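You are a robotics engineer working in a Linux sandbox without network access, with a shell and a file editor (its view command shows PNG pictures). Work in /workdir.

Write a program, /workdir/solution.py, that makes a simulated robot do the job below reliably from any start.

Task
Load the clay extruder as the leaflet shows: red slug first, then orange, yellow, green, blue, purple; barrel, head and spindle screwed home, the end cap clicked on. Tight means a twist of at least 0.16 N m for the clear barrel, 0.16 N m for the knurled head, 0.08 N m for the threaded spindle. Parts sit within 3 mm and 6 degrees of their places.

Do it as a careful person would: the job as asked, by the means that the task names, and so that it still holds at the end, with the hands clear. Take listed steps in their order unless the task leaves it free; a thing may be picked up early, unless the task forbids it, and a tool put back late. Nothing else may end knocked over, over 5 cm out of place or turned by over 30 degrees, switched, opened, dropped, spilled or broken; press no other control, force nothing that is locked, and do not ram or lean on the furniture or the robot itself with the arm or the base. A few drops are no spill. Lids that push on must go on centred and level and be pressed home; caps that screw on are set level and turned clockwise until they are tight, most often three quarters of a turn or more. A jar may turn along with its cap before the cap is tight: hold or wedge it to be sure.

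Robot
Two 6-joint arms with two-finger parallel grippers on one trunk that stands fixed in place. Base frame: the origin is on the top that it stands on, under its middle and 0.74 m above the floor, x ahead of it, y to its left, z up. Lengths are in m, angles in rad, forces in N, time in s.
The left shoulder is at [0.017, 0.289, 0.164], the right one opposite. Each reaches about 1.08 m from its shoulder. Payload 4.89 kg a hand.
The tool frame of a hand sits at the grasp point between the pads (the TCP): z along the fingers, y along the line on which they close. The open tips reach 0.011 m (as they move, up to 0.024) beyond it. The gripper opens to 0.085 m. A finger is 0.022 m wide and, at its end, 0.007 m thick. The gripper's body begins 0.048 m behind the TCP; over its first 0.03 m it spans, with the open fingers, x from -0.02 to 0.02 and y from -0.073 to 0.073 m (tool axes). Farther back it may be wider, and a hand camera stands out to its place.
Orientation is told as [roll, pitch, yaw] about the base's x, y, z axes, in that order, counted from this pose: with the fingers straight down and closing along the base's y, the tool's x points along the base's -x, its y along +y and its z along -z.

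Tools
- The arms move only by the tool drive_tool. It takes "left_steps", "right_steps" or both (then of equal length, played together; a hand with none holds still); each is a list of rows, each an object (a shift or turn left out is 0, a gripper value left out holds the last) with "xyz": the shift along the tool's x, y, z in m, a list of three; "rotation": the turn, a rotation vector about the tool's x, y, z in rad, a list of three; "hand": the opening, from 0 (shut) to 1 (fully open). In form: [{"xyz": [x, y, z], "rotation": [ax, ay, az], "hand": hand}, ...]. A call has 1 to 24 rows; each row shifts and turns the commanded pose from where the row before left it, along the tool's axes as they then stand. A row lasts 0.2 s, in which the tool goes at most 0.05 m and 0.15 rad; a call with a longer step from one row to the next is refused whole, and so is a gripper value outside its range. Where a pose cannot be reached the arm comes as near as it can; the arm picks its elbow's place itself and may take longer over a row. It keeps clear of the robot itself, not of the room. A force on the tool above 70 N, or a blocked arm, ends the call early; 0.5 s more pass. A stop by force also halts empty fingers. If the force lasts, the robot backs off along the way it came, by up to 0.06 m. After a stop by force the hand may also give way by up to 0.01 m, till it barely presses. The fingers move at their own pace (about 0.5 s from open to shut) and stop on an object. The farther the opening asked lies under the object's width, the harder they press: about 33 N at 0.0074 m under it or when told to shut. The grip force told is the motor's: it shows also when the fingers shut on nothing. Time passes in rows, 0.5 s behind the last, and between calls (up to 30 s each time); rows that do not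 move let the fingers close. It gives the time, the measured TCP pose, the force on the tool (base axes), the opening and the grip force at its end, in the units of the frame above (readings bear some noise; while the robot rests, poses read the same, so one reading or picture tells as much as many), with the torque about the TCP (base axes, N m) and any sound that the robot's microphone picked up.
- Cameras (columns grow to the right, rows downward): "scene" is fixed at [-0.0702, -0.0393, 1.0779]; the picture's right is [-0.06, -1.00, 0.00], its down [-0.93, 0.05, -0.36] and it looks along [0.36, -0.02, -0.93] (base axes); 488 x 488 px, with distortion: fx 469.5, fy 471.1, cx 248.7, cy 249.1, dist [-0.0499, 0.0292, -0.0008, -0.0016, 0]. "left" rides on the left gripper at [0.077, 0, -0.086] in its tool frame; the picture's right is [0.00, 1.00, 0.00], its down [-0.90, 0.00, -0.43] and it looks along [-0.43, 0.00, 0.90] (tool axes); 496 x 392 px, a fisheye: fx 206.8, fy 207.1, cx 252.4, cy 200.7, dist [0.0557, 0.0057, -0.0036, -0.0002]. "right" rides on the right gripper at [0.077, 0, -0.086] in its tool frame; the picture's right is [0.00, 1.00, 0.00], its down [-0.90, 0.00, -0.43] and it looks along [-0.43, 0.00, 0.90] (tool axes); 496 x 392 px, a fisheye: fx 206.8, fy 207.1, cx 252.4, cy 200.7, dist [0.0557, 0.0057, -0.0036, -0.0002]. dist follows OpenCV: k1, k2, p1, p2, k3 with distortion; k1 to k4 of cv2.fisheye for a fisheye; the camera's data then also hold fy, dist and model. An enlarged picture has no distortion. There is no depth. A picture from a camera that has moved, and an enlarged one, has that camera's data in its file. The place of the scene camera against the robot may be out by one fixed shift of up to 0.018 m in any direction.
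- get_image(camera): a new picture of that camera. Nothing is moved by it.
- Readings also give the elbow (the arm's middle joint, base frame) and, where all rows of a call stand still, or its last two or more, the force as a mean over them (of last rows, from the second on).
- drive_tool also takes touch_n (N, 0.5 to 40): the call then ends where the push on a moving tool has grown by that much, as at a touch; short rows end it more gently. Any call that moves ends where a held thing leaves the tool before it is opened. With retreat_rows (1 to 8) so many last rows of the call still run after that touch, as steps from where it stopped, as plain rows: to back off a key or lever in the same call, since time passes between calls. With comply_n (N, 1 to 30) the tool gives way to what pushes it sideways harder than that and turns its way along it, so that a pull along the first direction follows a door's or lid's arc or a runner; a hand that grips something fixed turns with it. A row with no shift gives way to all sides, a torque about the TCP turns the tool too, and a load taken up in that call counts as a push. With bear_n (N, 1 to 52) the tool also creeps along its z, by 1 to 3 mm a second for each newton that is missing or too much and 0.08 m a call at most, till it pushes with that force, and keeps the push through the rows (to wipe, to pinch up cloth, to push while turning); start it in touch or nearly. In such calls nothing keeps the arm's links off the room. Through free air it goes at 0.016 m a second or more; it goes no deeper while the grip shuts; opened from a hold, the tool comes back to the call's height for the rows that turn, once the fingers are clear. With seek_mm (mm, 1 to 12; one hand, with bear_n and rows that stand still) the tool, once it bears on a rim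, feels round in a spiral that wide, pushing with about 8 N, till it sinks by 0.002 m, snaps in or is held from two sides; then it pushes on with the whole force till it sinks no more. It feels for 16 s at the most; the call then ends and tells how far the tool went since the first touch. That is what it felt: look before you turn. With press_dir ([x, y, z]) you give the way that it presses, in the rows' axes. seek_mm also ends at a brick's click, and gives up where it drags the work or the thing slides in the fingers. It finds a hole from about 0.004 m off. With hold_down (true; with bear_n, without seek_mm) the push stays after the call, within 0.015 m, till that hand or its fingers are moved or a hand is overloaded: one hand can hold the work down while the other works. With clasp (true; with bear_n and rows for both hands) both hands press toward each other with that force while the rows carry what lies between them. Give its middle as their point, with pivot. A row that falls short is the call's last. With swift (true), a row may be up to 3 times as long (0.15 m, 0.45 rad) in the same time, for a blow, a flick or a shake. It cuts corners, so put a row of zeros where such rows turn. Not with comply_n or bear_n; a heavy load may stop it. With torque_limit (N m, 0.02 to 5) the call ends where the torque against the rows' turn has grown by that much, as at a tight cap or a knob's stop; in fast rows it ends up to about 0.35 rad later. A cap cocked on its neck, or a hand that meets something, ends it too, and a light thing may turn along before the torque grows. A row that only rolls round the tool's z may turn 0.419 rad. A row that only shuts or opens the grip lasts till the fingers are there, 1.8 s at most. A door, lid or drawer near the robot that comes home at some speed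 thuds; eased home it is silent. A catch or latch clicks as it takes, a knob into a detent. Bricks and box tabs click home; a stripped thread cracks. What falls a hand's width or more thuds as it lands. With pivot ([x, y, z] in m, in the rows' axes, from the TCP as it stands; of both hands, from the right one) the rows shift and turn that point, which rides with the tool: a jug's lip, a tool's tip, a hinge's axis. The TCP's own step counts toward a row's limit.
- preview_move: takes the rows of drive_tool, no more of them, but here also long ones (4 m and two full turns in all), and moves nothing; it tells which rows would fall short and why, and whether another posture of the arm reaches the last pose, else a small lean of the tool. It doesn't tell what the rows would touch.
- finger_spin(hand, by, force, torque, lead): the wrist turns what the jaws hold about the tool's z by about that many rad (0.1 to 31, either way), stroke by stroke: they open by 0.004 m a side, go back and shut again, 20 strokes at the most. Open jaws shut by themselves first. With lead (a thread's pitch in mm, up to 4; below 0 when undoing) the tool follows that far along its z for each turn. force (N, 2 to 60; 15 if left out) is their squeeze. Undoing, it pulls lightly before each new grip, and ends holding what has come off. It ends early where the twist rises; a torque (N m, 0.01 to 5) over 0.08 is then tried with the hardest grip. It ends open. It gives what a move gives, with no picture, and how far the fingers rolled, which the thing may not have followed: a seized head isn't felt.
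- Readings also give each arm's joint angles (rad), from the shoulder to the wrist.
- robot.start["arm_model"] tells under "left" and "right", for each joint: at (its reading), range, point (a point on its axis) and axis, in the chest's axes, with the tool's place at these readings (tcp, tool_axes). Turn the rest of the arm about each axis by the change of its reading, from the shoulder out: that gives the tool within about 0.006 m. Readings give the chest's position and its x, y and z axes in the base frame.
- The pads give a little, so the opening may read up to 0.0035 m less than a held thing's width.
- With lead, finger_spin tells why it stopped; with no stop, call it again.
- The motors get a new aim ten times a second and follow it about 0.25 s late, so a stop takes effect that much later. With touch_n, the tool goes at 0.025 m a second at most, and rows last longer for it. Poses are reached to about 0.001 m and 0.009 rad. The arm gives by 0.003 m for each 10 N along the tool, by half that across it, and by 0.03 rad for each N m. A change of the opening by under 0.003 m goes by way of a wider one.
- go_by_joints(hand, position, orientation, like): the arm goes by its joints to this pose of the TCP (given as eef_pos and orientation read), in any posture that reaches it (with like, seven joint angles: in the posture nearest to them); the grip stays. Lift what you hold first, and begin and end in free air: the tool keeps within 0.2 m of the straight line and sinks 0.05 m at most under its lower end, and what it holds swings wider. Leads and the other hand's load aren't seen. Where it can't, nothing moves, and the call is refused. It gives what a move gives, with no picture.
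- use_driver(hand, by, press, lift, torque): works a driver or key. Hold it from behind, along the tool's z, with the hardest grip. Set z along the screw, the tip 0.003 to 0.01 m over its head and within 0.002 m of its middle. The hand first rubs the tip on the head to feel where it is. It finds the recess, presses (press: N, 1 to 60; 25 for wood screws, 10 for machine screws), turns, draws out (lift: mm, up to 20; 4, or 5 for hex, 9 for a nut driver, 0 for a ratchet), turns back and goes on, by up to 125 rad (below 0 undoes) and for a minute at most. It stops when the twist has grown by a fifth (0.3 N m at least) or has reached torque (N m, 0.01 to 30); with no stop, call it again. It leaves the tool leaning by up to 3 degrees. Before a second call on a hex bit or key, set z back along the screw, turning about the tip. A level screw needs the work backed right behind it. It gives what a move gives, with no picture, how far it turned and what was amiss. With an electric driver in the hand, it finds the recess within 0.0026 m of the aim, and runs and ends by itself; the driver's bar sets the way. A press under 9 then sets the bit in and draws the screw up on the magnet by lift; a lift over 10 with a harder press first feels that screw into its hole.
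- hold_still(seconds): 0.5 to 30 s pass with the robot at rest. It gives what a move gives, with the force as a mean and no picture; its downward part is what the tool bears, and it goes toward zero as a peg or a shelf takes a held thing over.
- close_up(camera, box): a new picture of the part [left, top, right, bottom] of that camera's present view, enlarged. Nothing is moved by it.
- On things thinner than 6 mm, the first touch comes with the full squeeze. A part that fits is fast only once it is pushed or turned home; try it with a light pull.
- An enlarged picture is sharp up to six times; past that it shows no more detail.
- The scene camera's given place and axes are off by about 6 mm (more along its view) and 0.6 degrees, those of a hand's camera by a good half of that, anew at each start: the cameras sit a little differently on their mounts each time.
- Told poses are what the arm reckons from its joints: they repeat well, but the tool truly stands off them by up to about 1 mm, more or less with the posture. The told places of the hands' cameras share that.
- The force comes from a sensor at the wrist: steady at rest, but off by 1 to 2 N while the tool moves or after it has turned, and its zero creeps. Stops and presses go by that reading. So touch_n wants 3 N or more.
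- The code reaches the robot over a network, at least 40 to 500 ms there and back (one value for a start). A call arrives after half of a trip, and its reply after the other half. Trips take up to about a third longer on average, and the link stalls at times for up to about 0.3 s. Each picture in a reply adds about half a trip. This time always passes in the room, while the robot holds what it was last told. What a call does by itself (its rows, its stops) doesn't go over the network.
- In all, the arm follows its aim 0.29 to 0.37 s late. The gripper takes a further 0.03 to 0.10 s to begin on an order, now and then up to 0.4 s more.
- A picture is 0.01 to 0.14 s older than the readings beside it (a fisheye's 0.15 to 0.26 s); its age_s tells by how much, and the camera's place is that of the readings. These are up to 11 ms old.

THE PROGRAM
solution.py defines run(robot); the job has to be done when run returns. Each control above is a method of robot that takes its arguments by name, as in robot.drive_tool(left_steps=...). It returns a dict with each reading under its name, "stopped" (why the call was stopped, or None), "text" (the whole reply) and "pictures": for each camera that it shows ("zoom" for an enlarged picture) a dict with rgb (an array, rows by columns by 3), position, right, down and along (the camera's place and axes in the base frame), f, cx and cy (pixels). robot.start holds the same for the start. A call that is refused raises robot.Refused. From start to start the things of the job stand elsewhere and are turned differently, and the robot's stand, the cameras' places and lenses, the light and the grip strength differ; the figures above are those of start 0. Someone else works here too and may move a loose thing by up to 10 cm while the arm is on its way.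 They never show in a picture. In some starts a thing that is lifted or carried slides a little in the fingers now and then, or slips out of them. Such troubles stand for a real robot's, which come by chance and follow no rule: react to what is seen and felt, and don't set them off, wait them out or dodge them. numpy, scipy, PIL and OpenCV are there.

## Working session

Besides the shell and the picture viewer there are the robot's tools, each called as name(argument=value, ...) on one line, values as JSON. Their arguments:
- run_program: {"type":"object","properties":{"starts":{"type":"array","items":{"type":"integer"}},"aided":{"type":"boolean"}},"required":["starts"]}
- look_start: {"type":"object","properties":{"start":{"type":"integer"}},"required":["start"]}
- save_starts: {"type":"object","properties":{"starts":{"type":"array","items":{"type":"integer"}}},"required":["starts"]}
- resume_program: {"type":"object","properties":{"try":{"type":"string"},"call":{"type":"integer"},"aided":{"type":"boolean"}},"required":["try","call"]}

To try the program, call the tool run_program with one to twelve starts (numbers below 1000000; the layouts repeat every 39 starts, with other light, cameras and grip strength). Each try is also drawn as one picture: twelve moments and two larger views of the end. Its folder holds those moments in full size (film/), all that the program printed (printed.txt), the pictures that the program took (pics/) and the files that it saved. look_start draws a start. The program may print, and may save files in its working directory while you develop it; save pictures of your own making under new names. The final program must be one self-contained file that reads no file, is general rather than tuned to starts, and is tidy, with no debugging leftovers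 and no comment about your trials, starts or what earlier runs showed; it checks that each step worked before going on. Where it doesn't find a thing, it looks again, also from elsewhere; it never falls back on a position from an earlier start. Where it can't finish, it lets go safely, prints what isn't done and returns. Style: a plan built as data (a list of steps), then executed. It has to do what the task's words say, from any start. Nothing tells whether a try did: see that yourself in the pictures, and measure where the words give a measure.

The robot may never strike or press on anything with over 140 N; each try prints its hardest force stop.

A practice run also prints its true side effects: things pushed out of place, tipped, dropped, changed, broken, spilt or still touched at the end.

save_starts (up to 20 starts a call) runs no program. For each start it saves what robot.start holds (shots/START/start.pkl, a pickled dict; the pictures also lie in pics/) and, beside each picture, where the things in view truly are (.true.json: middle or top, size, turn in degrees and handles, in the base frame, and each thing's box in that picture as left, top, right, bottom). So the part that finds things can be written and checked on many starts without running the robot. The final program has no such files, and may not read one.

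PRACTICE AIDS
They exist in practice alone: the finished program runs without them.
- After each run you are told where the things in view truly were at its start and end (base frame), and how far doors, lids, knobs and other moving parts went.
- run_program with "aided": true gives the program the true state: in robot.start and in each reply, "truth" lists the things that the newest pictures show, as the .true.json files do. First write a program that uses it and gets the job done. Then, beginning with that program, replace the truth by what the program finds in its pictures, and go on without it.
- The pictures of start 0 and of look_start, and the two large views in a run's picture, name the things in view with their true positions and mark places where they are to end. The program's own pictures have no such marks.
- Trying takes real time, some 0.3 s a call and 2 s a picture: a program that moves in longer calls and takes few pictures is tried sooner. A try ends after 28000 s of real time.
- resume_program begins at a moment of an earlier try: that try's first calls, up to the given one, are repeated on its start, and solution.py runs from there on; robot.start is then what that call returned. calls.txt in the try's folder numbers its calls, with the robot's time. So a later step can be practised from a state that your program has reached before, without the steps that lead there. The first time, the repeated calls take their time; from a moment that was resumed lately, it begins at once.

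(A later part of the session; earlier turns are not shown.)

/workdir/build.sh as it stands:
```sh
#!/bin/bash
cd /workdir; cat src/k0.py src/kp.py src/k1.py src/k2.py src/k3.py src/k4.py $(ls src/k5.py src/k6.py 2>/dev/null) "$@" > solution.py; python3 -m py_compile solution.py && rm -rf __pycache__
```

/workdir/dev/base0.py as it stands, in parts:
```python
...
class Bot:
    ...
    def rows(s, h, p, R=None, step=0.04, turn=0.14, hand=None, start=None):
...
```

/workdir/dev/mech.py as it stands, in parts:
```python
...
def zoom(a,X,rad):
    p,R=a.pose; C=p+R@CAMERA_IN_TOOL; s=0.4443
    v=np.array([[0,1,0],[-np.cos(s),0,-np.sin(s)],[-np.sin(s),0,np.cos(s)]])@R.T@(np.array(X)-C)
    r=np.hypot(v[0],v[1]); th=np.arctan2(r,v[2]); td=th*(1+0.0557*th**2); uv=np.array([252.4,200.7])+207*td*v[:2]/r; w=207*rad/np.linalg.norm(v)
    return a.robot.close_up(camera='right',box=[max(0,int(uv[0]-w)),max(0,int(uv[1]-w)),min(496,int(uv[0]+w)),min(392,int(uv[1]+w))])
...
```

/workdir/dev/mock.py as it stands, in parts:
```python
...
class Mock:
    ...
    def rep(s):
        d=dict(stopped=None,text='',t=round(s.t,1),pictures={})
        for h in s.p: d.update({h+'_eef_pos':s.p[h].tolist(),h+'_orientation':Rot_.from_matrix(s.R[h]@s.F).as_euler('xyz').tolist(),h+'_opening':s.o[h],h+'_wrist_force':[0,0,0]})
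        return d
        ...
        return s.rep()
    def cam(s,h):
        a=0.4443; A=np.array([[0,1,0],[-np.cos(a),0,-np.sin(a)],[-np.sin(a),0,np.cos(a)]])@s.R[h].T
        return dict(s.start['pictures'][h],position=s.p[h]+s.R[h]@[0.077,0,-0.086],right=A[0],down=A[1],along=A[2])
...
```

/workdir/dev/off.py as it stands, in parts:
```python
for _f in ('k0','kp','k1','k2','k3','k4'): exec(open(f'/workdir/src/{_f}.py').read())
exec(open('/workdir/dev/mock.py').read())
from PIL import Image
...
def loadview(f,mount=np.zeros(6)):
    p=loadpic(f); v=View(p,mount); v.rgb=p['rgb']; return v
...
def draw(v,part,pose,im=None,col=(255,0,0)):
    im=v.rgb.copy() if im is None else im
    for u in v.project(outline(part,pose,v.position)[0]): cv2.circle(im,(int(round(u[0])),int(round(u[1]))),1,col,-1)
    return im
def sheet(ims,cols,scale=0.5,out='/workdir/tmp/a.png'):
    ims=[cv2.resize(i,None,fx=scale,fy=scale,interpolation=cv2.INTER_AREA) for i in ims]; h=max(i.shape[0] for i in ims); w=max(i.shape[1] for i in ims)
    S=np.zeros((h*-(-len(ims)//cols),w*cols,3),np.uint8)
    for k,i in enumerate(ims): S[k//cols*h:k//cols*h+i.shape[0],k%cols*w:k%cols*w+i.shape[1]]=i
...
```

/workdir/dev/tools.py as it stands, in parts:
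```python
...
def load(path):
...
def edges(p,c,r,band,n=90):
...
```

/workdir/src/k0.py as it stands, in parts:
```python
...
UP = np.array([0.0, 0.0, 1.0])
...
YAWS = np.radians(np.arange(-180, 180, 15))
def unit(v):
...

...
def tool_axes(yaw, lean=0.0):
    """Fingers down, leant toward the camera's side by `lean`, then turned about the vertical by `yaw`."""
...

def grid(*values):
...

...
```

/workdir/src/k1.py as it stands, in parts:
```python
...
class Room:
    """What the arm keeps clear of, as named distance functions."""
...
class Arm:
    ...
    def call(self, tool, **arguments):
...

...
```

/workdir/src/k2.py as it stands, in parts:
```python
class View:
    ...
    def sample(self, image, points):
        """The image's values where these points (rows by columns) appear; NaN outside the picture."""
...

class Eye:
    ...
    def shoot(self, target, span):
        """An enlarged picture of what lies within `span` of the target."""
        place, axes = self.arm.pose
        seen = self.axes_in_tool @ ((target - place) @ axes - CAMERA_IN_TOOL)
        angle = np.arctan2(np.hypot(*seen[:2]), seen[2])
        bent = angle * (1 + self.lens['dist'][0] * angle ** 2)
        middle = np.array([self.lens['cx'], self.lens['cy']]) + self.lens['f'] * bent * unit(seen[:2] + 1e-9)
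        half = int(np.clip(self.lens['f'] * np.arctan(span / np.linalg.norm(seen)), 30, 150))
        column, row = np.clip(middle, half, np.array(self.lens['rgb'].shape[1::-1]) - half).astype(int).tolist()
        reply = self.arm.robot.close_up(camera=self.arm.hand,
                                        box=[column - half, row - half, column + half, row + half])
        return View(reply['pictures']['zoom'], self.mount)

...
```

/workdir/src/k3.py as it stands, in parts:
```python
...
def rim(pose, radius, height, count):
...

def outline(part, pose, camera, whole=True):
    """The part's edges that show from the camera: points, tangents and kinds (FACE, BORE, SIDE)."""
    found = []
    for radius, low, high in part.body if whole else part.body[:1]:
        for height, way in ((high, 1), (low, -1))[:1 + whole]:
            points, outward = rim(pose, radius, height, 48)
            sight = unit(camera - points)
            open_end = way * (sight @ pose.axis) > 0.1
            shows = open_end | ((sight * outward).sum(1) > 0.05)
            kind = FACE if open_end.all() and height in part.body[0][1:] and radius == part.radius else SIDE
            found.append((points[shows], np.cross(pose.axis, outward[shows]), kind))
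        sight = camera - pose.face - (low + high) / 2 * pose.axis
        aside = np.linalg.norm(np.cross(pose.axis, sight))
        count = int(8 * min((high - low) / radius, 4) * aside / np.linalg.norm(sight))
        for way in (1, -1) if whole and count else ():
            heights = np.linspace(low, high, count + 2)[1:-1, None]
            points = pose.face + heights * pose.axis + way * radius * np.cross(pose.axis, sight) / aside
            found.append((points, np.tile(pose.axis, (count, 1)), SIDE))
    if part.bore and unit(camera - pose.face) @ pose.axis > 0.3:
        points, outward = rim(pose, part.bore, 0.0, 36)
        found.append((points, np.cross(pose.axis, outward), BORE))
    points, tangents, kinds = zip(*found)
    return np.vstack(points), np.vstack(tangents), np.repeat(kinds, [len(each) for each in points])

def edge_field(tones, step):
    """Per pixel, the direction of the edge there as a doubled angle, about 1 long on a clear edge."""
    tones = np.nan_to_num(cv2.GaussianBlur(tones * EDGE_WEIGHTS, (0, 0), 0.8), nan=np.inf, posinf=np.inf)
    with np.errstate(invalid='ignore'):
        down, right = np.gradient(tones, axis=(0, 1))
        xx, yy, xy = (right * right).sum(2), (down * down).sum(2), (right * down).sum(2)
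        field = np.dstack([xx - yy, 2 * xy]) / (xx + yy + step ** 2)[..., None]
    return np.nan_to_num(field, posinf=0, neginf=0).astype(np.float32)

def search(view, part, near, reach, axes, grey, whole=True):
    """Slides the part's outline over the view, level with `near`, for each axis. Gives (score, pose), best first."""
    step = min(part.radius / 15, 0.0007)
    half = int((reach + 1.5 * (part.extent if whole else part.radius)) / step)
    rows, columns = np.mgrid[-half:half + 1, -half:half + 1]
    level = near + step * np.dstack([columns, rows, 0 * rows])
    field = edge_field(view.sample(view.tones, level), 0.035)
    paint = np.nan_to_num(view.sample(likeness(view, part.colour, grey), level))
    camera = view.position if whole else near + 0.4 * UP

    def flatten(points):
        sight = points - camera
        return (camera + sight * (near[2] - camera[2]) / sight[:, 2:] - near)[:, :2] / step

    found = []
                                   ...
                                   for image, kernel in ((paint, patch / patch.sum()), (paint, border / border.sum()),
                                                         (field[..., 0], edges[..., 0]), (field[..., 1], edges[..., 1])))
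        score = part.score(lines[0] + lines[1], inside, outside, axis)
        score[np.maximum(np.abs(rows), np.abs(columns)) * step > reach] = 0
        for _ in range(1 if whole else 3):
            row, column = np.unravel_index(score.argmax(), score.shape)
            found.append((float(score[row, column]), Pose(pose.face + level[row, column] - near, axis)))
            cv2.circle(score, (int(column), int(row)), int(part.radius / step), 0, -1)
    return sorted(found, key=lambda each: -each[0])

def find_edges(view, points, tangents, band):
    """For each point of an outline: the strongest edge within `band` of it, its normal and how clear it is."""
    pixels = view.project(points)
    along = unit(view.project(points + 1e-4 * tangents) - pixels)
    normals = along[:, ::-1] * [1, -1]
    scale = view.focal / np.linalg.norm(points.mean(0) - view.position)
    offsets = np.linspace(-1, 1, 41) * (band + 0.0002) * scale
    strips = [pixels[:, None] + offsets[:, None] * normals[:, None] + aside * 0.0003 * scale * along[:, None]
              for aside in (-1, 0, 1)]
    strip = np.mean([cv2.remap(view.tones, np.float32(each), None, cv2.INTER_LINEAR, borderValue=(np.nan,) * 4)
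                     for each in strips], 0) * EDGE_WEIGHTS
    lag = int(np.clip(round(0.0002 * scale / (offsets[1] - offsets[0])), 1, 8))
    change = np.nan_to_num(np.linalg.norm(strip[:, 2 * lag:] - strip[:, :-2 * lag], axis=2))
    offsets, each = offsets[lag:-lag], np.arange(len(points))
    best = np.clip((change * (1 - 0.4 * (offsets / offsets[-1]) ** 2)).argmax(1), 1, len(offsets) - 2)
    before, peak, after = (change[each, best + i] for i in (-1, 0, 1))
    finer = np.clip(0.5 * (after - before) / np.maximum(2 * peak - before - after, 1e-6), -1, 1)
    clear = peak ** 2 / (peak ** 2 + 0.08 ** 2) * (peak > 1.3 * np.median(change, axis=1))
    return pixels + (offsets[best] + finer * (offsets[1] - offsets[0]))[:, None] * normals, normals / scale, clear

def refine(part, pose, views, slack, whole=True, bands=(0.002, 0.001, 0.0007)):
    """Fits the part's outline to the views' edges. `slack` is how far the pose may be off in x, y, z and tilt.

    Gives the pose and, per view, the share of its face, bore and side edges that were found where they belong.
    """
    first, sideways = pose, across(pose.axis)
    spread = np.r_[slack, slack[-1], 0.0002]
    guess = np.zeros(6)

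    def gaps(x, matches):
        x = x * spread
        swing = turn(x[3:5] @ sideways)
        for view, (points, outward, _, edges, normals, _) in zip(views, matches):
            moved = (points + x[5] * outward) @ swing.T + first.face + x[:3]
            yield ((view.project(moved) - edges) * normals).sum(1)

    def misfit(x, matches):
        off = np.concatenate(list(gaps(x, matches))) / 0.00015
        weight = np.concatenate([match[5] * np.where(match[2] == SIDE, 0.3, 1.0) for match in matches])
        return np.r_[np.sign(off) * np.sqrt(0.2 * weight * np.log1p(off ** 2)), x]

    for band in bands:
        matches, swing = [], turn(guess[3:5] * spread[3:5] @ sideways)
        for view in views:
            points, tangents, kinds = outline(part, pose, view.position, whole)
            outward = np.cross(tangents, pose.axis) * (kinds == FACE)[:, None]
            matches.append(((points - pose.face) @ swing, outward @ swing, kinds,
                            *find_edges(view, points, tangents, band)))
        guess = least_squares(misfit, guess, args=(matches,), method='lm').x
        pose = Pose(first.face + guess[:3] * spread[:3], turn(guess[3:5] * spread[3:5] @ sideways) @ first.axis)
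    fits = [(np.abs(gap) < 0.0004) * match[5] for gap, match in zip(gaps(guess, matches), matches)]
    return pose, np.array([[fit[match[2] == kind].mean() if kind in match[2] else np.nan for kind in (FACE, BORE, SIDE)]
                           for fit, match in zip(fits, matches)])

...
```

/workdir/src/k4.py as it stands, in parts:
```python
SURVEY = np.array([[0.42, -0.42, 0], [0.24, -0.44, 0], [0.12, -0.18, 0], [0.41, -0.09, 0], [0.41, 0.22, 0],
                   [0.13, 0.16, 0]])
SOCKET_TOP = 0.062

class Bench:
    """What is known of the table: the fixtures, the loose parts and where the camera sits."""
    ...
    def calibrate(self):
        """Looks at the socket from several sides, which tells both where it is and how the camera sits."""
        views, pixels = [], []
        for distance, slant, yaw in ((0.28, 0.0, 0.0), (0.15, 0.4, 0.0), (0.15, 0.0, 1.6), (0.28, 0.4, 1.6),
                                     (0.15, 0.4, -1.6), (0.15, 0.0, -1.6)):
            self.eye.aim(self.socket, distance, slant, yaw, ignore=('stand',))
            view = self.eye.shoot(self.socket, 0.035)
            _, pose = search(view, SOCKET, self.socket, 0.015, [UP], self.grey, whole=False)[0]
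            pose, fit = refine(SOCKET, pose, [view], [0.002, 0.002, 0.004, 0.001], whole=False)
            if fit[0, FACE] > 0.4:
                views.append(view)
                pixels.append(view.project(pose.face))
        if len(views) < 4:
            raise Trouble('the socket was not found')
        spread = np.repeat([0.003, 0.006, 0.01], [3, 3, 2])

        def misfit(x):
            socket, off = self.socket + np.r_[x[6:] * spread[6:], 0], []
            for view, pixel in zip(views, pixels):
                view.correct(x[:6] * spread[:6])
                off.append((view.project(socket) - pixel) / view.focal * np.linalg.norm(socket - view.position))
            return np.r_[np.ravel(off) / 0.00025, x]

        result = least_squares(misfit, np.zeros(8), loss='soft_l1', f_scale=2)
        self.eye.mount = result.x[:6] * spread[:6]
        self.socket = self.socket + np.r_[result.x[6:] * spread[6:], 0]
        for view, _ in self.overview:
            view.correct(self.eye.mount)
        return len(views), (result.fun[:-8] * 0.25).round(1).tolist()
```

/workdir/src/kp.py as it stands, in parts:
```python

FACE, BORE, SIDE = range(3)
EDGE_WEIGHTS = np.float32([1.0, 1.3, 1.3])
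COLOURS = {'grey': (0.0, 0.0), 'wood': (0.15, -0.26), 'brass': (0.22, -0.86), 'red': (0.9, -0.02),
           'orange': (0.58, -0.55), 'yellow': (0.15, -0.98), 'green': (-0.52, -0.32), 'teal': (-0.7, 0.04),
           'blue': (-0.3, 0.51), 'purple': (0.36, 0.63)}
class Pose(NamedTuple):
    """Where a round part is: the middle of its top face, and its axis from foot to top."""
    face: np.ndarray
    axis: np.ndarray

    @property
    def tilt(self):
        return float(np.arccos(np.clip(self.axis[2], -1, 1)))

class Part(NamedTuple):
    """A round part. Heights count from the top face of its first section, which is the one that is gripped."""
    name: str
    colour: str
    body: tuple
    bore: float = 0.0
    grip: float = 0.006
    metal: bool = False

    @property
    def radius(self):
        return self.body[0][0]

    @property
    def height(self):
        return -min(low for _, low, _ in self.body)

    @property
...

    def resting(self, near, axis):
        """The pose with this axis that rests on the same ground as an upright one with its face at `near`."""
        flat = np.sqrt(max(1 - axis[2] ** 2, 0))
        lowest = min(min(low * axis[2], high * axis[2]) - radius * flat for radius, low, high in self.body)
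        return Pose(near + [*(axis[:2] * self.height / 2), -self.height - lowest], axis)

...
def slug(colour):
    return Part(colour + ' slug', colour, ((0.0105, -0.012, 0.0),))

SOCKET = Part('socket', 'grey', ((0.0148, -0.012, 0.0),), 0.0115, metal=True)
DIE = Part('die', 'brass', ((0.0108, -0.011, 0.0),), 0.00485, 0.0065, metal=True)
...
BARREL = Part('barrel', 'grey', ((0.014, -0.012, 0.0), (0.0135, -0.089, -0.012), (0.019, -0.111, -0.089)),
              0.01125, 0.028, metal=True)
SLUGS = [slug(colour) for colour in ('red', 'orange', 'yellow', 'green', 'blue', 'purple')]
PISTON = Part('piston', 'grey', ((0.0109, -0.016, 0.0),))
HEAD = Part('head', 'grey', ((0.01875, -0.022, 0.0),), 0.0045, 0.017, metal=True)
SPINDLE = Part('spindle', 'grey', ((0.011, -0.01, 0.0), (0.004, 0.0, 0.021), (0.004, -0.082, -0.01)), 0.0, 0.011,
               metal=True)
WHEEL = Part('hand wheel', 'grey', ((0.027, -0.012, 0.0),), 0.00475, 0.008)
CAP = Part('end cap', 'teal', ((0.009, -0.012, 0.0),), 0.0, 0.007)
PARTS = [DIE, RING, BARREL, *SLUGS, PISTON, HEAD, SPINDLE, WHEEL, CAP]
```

```bash
cd /workdir && python3 - <<'EOF'
s=open('src/k3.py').read()
a=s.index('def outline('); b=s.index('def edge_field(')
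s=s[:a]+'''def outline(part, pose, camera, whole=True):
    """The part's edges that show from the camera: points, tangents and kinds (FACE, BORE, SIDE).

    Of a bevelled part only the silhouette counts; unless `whole`, only the top face does.
    """
    found = []
    for radius, low, high in part.body if whole else part.body[:1]:
        for height, way in ((high - part.bevel, 1), (low + part.bevel, -1))[:1 + whole]:
            points, outward = rim(pose, radius, height, 48)
            sight = unit(camera - points)
            end, side = way * (sight @ pose.axis) > 0, (sight * outward).sum(1) > 0
            shows = end ^ side if part.bevel and whole else end | side
            kind = FACE if part.bevel or (radius == part.radius and way * unit(camera - pose.face) @ pose.axis > 0.3) \\
                else SIDE
            found.append((points[shows], np.cross(pose.axis, outward[shows]), kind))
        sight = camera - pose.face - (low + high) / 2 * pose.axis
        aside = np.linalg.norm(np.cross(pose.axis, sight))
        count = int(7 * min((high - low) / radius, 4) * aside / np.linalg.norm(sight))
        for way in (1, -1) if whole and count else ():
            heights = np.linspace(low, high, count + 2)[1:-1, None]
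            points = pose.face + heights * pose.axis + way * radius * np.cross(pose.axis, sight) / aside
            found.append((points, np.tile(pose.axis, (count, 1)), FACE if part.bevel else SIDE))
    if part.bore and unit(camera - pose.face) @ pose.axis > 0.3:
        points, outward = rim(pose, part.bore, 0.0, 36)
        found.append((points, np.cross(pose.axis, outward), BORE))
    points, tangents, kinds = zip(*found)
    return np.vstack(points), np.vstack(tangents), np.repeat(kinds, [len(each) for each in points])

'''+s[b:]
s=s.replace("def edge_field(tones, step):","def edge_field(tones, step):").replace("cv2.GaussianBlur(tones * EDGE_WEIGHTS, (0, 0), 0.8)","cv2.GaussianBlur(tones, (0, 0), 0.8)")
s=s.replace("edge_field(view.sample(view.tones, level), 0.035)","edge_field(view.sample(view.tones, level) * part.contrast, 0.035)")
s=s.replace("def find_edges(view, points, tangents, band):","def find_edges(view, points, tangents, band, contrast):").replace("0) * EDGE_WEIGHTS","0) * contrast").replace("find_edges(view, points, tangents, band)))","find_edges(view, points, tangents, band, part.contrast)))")
open('src/k3.py','w').write(s)
s=open('src/kp.py').read()
s=s.replace("EDGE_WEIGHTS = np.float32([1.0, 1.3, 1.3])\n","")
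s=s.replace("    metal: bool = False\n","    metal: bool = False\n    bevel: float = 0.0\n")
s=s.replace('''    def resting(self''','''    @property
    def contrast(self):
        """How much lightness and the two tints count toward its edges."""
        return np.float32([0.15 if self.bevel and self.colour != 'grey' else 1.0, 1.3, 1.3])

    def resting(self''')
s=s.replace("((0.0105, -0.012, 0.0),))","((0.0105, -0.012, 0.0),), bevel=0.001)").replace("((0.0109, -0.016, 0.0),))","((0.0109, -0.016, 0.0),), bevel=0.001)")
s=s.replace("((0.009, -0.012, 0.0),), 0.0, 0.007)","((0.009, -0.015, 0.0),), 0.0, 0.01, bevel=0.002)")
s=s.replace("((0.0148, -0.012, 0.0),), 0.0115","((0.015, -0.012, 0.0),), 0.0115")
open('src/kp.py','w').write(s)
s=open('src/k4.py').read()
s=s.replace("SOCKET_TOP = 0.062","SOCKET_TOP = 0.0607")
s=s.replace('''        views, pixels = [], []
        for distance''','''        views = []
        for distance''')
s=s.replace('''            view = self.eye.shoot(self.socket, 0.035)
            _, pose''','''            views.append(self.eye.shoot(self.socket, 0.035))
        return self.fit_mount(views)

    def fit_mount(self, taken):
        views, pixels = [], []
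        for view in taken:
            _, pose''')
open('src/k4.py','w').write(s)
EOF
cat > tmp/ev.py <<'EOF'
exec(open('/workdir/dev/off.py').read())
import sys, types
def dataset():
    for f in sorted(glob.glob('/workdir/runs/*/data.json')):
        r=f[:-10]; d=json.load(open(f)); d['pics']=sorted(glob.glob(r+'/pics/*zoom.png')); d['n']=int(r.split('start')[1])
        V=[loadview(f) for f in d['pics'][:6]]; d['V']=V
        d['grey']=np.median(np.concatenate([v.tones[::4,::4,1:].reshape(-1,2) for v in V]),0)-COLOURS['wood']
        b=Bench(types.SimpleNamespace(room=Room()),types.SimpleNamespace(mount=np.zeros(6))); b.grey=d['grey']; b.overview=list(zip(V,SURVEY)); b.socket=np.r_[d['socket'][:2],SOCKET_TOP]
        d['cal']=b.fit_mount([loadview(f) for f in d['pics'][6:12]]); d['mount']=b.eye.mount; d['bench']=b
        yield d
BY={p.name:p for p in PARTS}
def triangulate(V,Q):
    A=np.zeros((3,3)); b=np.zeros(3)
    for v,q in zip(V,Q):
        u=unit(q-v.position); M=np.eye(3)-np.outer(u,u); A+=M; b+=M@v.position
    return np.linalg.solve(A,b)
EOF
cat > tmp/c.py <<'EOF'
exec(open('tmp/ev.py').read())
E={}; Q={}; ims=[]
for d in dataset():
    print(d['n'],(d['mount']*1000).round(1),np.abs(d['cal'][1]).max(),end=' | '); rows=[]
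    for name,k,P,t1,t2 in d['looks']:
        if t1['tilt']>5: continue
        p=BY[name]; P=np.array(P); V=[loadview(d['pics'][k+j],d['mount']) for j in (0,1)]
        near=np.r_[P[:2]+0.003,0.088 if p is SPINDLE else p.height]
        F=[search(v,p,near,0.02,[UP],d['grey'],whole=p.height<0.05)[0] for v in V]
        pose=Pose(triangulate(V,[f[1].face for f in F]),UP)
        pose,fit=refine(p,pose,V,[0.003,0.003,0.005,0.1],whole=p.height<0.05)
        rows.append((name,np.r_[(pose.face-P)*1000,np.degrees(pose.tilt)])); Q.setdefault(name,[]).append(np.r_[F[0][0],F[1][0],fit.ravel()])
    m=np.mean([r[1] for r in rows],0)*[1,1,0,0]
    for name,r in rows: E.setdefault(name,[]).append(r-m)
print()
for k,x in E.items():
    x=np.array(x); print(f'{k:12s} mean',x.mean(0).round(1),'sd',x.std(0).round(1),'max',np.abs(x).max(0).round(1),'minQ',np.nanmin(Q[k],0).round(2))
EOF
python3 tmp/c.py
```

```text
11 [ 2.4  4.4 -2.5  3.9 -0.9 -1.6] 0.2 | 8 [-1.5  2.3  5.5  7.1 -2.8  7.1] 0.2 | 1 [  0.6   0.2 -10.2   1.4  -0.3  -2.1] 0.4 | 12 [ 3.6  3.6 -2.1  0.9  5.8  3.9] 0.4 | 15 [2.5 0.9 2.4 6.3 2.9 4.4] 0.1 | 19 [-3.7  0.6  0.9  8.2 -1.5  0.8] 0.1 | 21 [ 0.3 -0.2  1.3  0.5 -0.4  2.5] 0.1 | 22 [-1.5  1.5 -2.8  2.   8.5  3.4] 0.4 | 3 [-1.7  1.6  0.5  0.1  1.   6.2] 0.1 | 7 [-1.3 -0.7  4.3  1.5  2.3 -3.2] 0.2 | 
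die          mean [0.1 0.  0.  2.5] sd [0.4 0.5 1.4 1.1] max [0.8 1.1 3.3 4.4] minQ [0.83 0.84 0.54 0.38 0.94 0.75 0.55 0.32]
seal ring    mean [ 0.  -0.1  0.2  1.4] sd [0.4 0.2 0.9 0.8] max [0.9 0.4 1.4 3.2] minQ [0.84 0.74 0.81 0.47  nan 0.66 0.57 0.59]
barrel       mean [0.1 0.1 0.2 1.5] sd [0.3 0.2 0.5 0.8] max [0.5 0.5 1.3 2.3] minQ [0.75 0.78 0.47 0.6   nan 0.73 0.6   nan]
orange slug  mean [-0.2  0.  -0.2  3.1] sd [0.3 0.6 1.3 0.6] max [0.5 1.3 2.1 4.2] minQ [0.85 0.84 0.53  nan  nan 0.45  nan  nan]
yellow slug  mean [-0.1 -0.  -0.2  2.5] sd [0.5 0.4 1.1 1.1] max [0.8 0.6 2.5 4.5] minQ [0.94 0.91 0.02  nan  nan 0.78  nan  nan]
green slug   mean [-0.2  0.  -1.3  2.6] sd [0.3 0.3 1.5 0.6] max [0.6 0.7 3.2 4. ] minQ [0.88 0.79 0.95  nan  nan 0.25  nan  nan]
blue slug    mean [-0.1  0.2 -0.5  2.3] sd [0.4 0.4 0.9 0.8] max [0.6 1.1 1.9 3.6] minQ [0.91 0.81 0.95  nan  nan 0.7   nan  nan]
purple slug  mean [-0.2  0.1 -0.1  2.3] sd [0.3 0.4 0.9 0.5] max [0.6 0.9 1.7 3. ] minQ [0.91 0.87 0.97  nan  nan 0.87  nan  nan]
piston       mean [-0.2  0.1  1.   3. ] sd [0.4 0.4 2.1 0.9] max [1.  0.9 4.6 5.2] minQ [0.93 0.73 0.78  nan  nan 0.37  nan  nan]
head         mean [ 0.1 -0.2 -0.   1. ] sd [0.5 0.3 0.8 0.8] max [0.8 0.8 1.6 2.5] minQ [0.9  0.81 0.85 0.47  nan 0.35 0.19 0.03]
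spindle      mean [ 0.5  0.  -0.7  1.3] sd [0.3 0.3 0.9 0.7] max [0.8 0.6 2.1 2.6] minQ [0.79 0.65 0.53  nan  nan 0.66  nan  nan]
hand wheel   mean [-0.1 -0.1 -0.2  1.7] sd [0.4 0.4 0.9 1. ] max [0.9 0.6 2.1 4.4] minQ [0.85 0.85 0.8  0.24  nan 0.45 0.27 0.39]
end cap      mean [ 0.1  0.  -0.6  2.6] sd [0.5 0.5 1.3 1.3] max [0.9 1.1 2.  5. ] minQ [0.86 0.69 0.96  nan  nan 0.59  nan  nan]
red slug     mean [-0.  -0.2 -0.2  2.3] sd [0.4 0.4 1.3 0.8] max [0.6 0.7 2.  3.7] minQ [0.9  0.84 0.97  nan  nan 0.4   nan  nan]
```

```bash
cd /workdir && python3 - <<'EOF'
s=open('src/k2.py').read()
s=s.replace('''        place, axes = self.arm.pose
        seen =''','''        self.arm.call('hold_still', seconds=0.5)
        place, axes = self.arm.pose
        seen =''')
open('src/k2.py','w').write(s)
s=open('dev/mock.py').read()
s=s.replace("    def cam(s,h):","    def hold_still(s,seconds): s.t+=seconds; return s.rep()\n    def cam(s,h):")
open('dev/mock.py','w').write(s)
s=open('src/k3.py').read()
s=s.replace('''    spread = np.r_[slack, slack[-1], 0.0002]
    guess = np.zeros(6)
''','''    spread = np.r_[slack, slack[-1], 0.0002, np.full(2 * len(views), 0.0003 * (len(views) > 1))]
    guess = np.zeros(len(spread))
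''')
s=s.replace('''        for view, (points, outward, _, edges, normals, _) in zip(views, matches):
            moved = (points + x[5] * outward) @ swing.T + first.face + x[:3]
''','''        for view, astray, (points, outward, _, edges, normals, _) in zip(views, x[6:].reshape(-1, 2), matches):
            moved = (points + x[5] * outward) @ swing.T + first.face + x[:3] + astray @ view.axes[:2]
''')
s=s.replace('''        for view in views:
            points, tangents, kinds = outline(part, pose, view.position, whole)
''','''        for view, astray in zip(views, (guess * spread)[6:].reshape(-1, 2)):
            points, tangents, kinds = outline(part, pose, view.position, whole)
''').replace("*find_edges(view, points, tangents, band, part.contrast)))","*find_edges(view, points + astray @ view.axes[:2], tangents, band, part.contrast)))")
s=s.replace("""Gives (score, pose), best first.\"\"\"
    step = min(part.radius / 15, 0.0007)
    half = int((reach + 1.5 * (part.extent if whole else part.radius)) / step)""","""Gives (score, pose) for each.\"\"\"
    step = 0.0007 if part.height < 0.05 or not whole else 0.001
    half = int((reach + 0.008 + (0.7 * part.extent if whole and part.height > 0.05 else 1.3 * part.radius)) / step)""")
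s=s.replace('''    return sorted(found, key=lambda each: -each[0])

def find_edges''','''    return found

def meeting_point(views, points):
    """Where the lines of sight to these points, one for each view, come nearest to one another."""
    sights = unit(np.array([point - view.position for view, point in zip(views, points)]))
    flat = np.eye(3) - sights[:, :, None] * sights[:, None]
    return np.linalg.solve(flat.sum(0) + 1e-4 * np.eye(3), np.einsum('nij,nj->i', flat, points) + 1e-4 * points[0])

def measure(part, views, near, grey, reach=0.02):
    """The part's pose from close views, with how well it fits them (0 to 1). It may stand, lean or lie."""
    best = (0.0, None)
    for axes in ([UP], part.leanings):
        whole = part.height < 0.05 or len(axes) > 1
        found = [search(view, part, near, reach, axes, grey, whole)[:len(axes)] for view in views]
        scores = np.mean([[score for score, _ in each] for each in found], 0)
        for i in np.argsort(-scores)[:4]:
            pose = Pose(meeting_point(views, np.array([each[i][1].face for each in found])), axes[i])
            pose, fits = refine(part, pose, views, [0.003, 0.003, 0.004, 0.15], whole)
            best = max(best, (float(np.sqrt(max(scores[i], 0) * np.nanmean(fits[:, :2 + (len(axes) > 1)]))), pose),
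                       key=lambda each: each[0])
        if best[0] > 0.8 and best[1].tilt < LEVEL:
            break
    return best

def find_edges''')
open('src/k3.py','w').write(s)
s=open('src/kp.py').read()
s=s.replace("FACE, BORE, SIDE = range(3)\n","FACE, BORE, SIDE = range(3)\nLEVEL = np.radians(9)\n")
s=s.replace('''    def resting(self''','''    @property
    def leanings(self):
        """The axes to try where it does not stand upright."""
        yaws, tilts = grid(YAWS[::2], [0.4, 0.7, 1.1, 1.57]) if self.height < 0.05 else grid(
            np.radians(np.arange(0, 360, 5)), [1.57])
        return -tool_axes(yaws, tilts)[..., 2]

    def resting(self''')
open('src/kp.py','w').write(s)
EOF
cat > tmp/c.py <<'EOF'
exec(open('tmp/ev.py').read())
E={}; Q={}; ims=[]
for d in dataset():
    for name,k,P,t1,t2 in d['looks']:
        p=BY[name]; P=np.array(P); V=[loadview(d['pics'][k+j],d['mount']) for j in (0,1)]
        near=np.r_[P[:2]+0.003,0.088 if p is SPINDLE else p.height]; t=time.time()
        q,pose=measure(p,V,near,d['grey'])
        if t1['tilt']>5:
            print(d['n'],name,t1['tilt'],round(np.degrees(pose.tilt)),round(q,2),((pose.face-pose.axis*p.height/2-t1['centre'])*1000).round(1),round(time.time()-t,1))
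            ims+=[draw(v,p,pose)[90:410,90:410] if p is not BARREL else cv2.resize(draw(v,p,pose),(320,320)) for v in V]
        else: E.setdefault(name,[]).append(np.r_[q,(pose.face-P)[2]*1000,np.degrees(pose.tilt),time.time()-t])
for k,x in E.items():
    x=np.array(x); print(f'{k:12s} min',x.min(0).round(2),'max',x.max(0).round(2))
sheet(ims,6,0.8)
EOF
python3 tmp/c.py
```

```text
11 red slug 90 98 0.75 [-0.8 -0.8  0.2] 1.4
8 barrel 93 91 0.25 [ 1.2 -1.8 -0.9] 4.2
1 red slug 23 23 0.86 [ 1.4 -1.3 -2.3] 1.3
12 blue slug 32 34 0.88 [0.4 1.9 0.8] 0.9
15 green slug 35 35 0.87 [-0.2  0.  -0.8] 1.2
19 blue slug 40 40 0.83 [ 2.2 -0.1 -1.1] 1.2
21 red slug 37 37 0.9 [-1.3  0.  -0.5] 1.1
7 orange slug 34 35 0.86 [ 0.6 -0.6 -0.7] 1.3
die          min [ 0.88 -1.84  1.13  0.11] max [0.94 2.39 4.5  0.14]
seal ring    min [ 0.79 -0.13  0.24  0.1 ] max [0.85 2.48 1.49 1.43]
barrel       min [0.82 1.02 0.58 0.1 ] max [0.89 3.12 1.55 0.17]
orange slug  min [ 0.78 -1.95  1.14  0.07] max [0.91 1.46 4.03 0.97]
yellow slug  min [ 0.7  -2.34  1.11  0.08] max [ 0.92  2.3  24.23  1.29]
green slug   min [ 0.87 -3.02  0.27  0.06] max [0.9  1.48 3.53 0.11]
blue slug    min [ 0.9  -1.75  0.46  0.06] max [0.92 0.93 2.96 0.11]
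purple slug  min [ 0.92 -1.3   1.52  0.06] max [0.96 1.67 3.47 0.13]
piston       min [ 0.8  -1.77  0.73  0.07] max [ 0.91  2.35 12.27  1.31]
head         min [ 0.85 -0.67  0.18  0.09] max [0.9  2.1  1.28 0.15]
spindle      min [ 0.69 -1.81  0.61  2.28] max [0.75 0.81 2.17 3.96]
hand wheel   min [ 0.75 -1.79  0.36  0.14] max [0.82 1.35 2.23 2.35]
end cap      min [ 0.84 -1.87  0.64  0.07] max [0.88 1.25 2.7  0.1 ]
red slug     min [ 0.9  -2.04  1.84  0.07] max [0.93 1.06 3.48 0.1 ]
```

View /workdir/tmp/a.png

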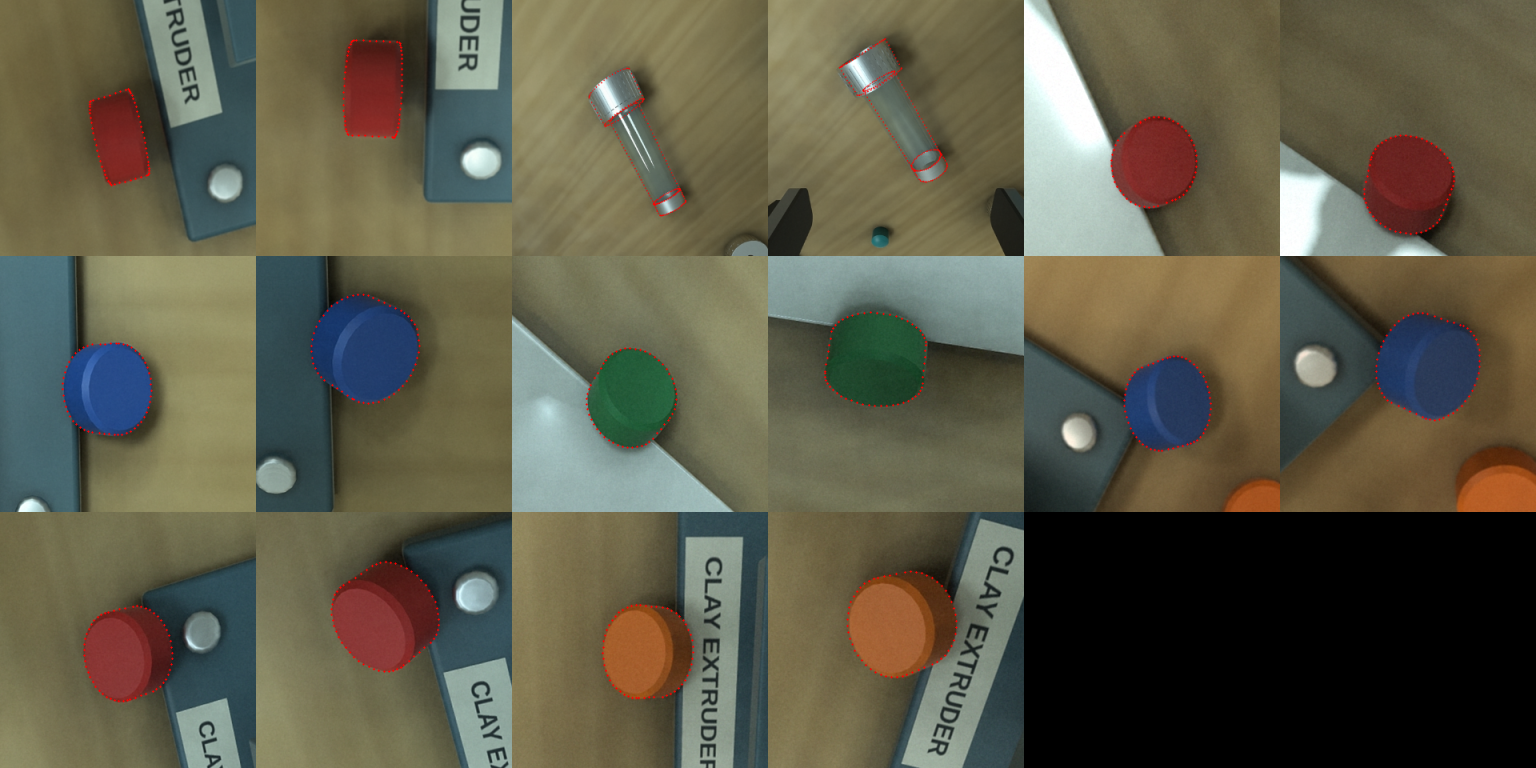

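```bash
cd /workdir
cp tmp/ev.py dev/ev.py; cat > tmp/c.py <<'EOF'
exec(open('dev/ev.py').read())
ims=[]
for d in dataset():
    for name,k,P,t1,t2 in d['looks']:
        if name not in ('yellow slug','piston','orange slug','barrel'): continue
        p=BY[name]; P=np.array(P); V=[loadview(d['pics'][k+j],d['mount']) for j in (0,1)]
        if name=='barrel' and t1['tilt']<5: continue
        q,pose=measure(p,V,np.r_[P[:2]+0.003,p.height],d['grey'])
        if (t1['tilt']<5 and (pose.tilt>0.12 or q<0.8)) or name=='barrel':
            print(d['n'],name,round(q,2),np.degrees(pose.tilt).round(),[ (unit(P-v.position)).round(2) for v in V]); ims+=[draw(v,p,pose) for v in V]
sheet(ims,4,0.85)
EOF
python3 tmp/c.py
```

```text
11 yellow slug 0.75 24.0 [array([-0.01,  0.01, -1.  ]), array([ 0.08, -0.36, -0.93])]
8 barrel 0.25 91.0 [array([-0.01,  0.03, -1.  ]), array([ 0.27, -0.25, -0.93])]
1 yellow slug 0.74 3.0 [array([ 0.01,  0.01, -1.  ]), array([ 0.28,  0.28, -0.92])]
1 piston 0.81 12.0 [array([ 0.01, -0.  , -1.  ]), array([ 0.19, -0.33, -0.92])]
12 yellow slug 0.77 4.0 [array([-0.  , -0.02, -1.  ]), array([ 0.34,  0.17, -0.93])]
12 piston 0.8 11.0 [array([-0.02, -0.01, -1.  ]), array([ 0.25, -0.28, -0.93])]
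19 orange slug 0.78 4.0 [array([-0.01,  0.02, -1.  ]), array([ 0.32,  0.22, -0.92])]
19 yellow slug 0.7 5.0 [array([-0.02,  0.01, -1.  ]), array([ 0.18,  0.35, -0.92])]
19 piston 0.82 12.0 [array([ 0.01,  0.02, -1.  ]), array([ 0.21, -0.32, -0.92])]
21 yellow slug 0.83 24.0 [array([ 0.  ,  0.01, -1.  ]), array([-0.2 , -0.34, -0.92])]
22 yellow slug 0.8 3.0 [array([-0.  ,  0.01, -1.  ]), array([ 0.38,  0.02, -0.92])]
22 piston 0.84 9.0 [array([-0.  ,  0.01, -1.  ]), array([ 0.09,  0.38, -0.92])]
```

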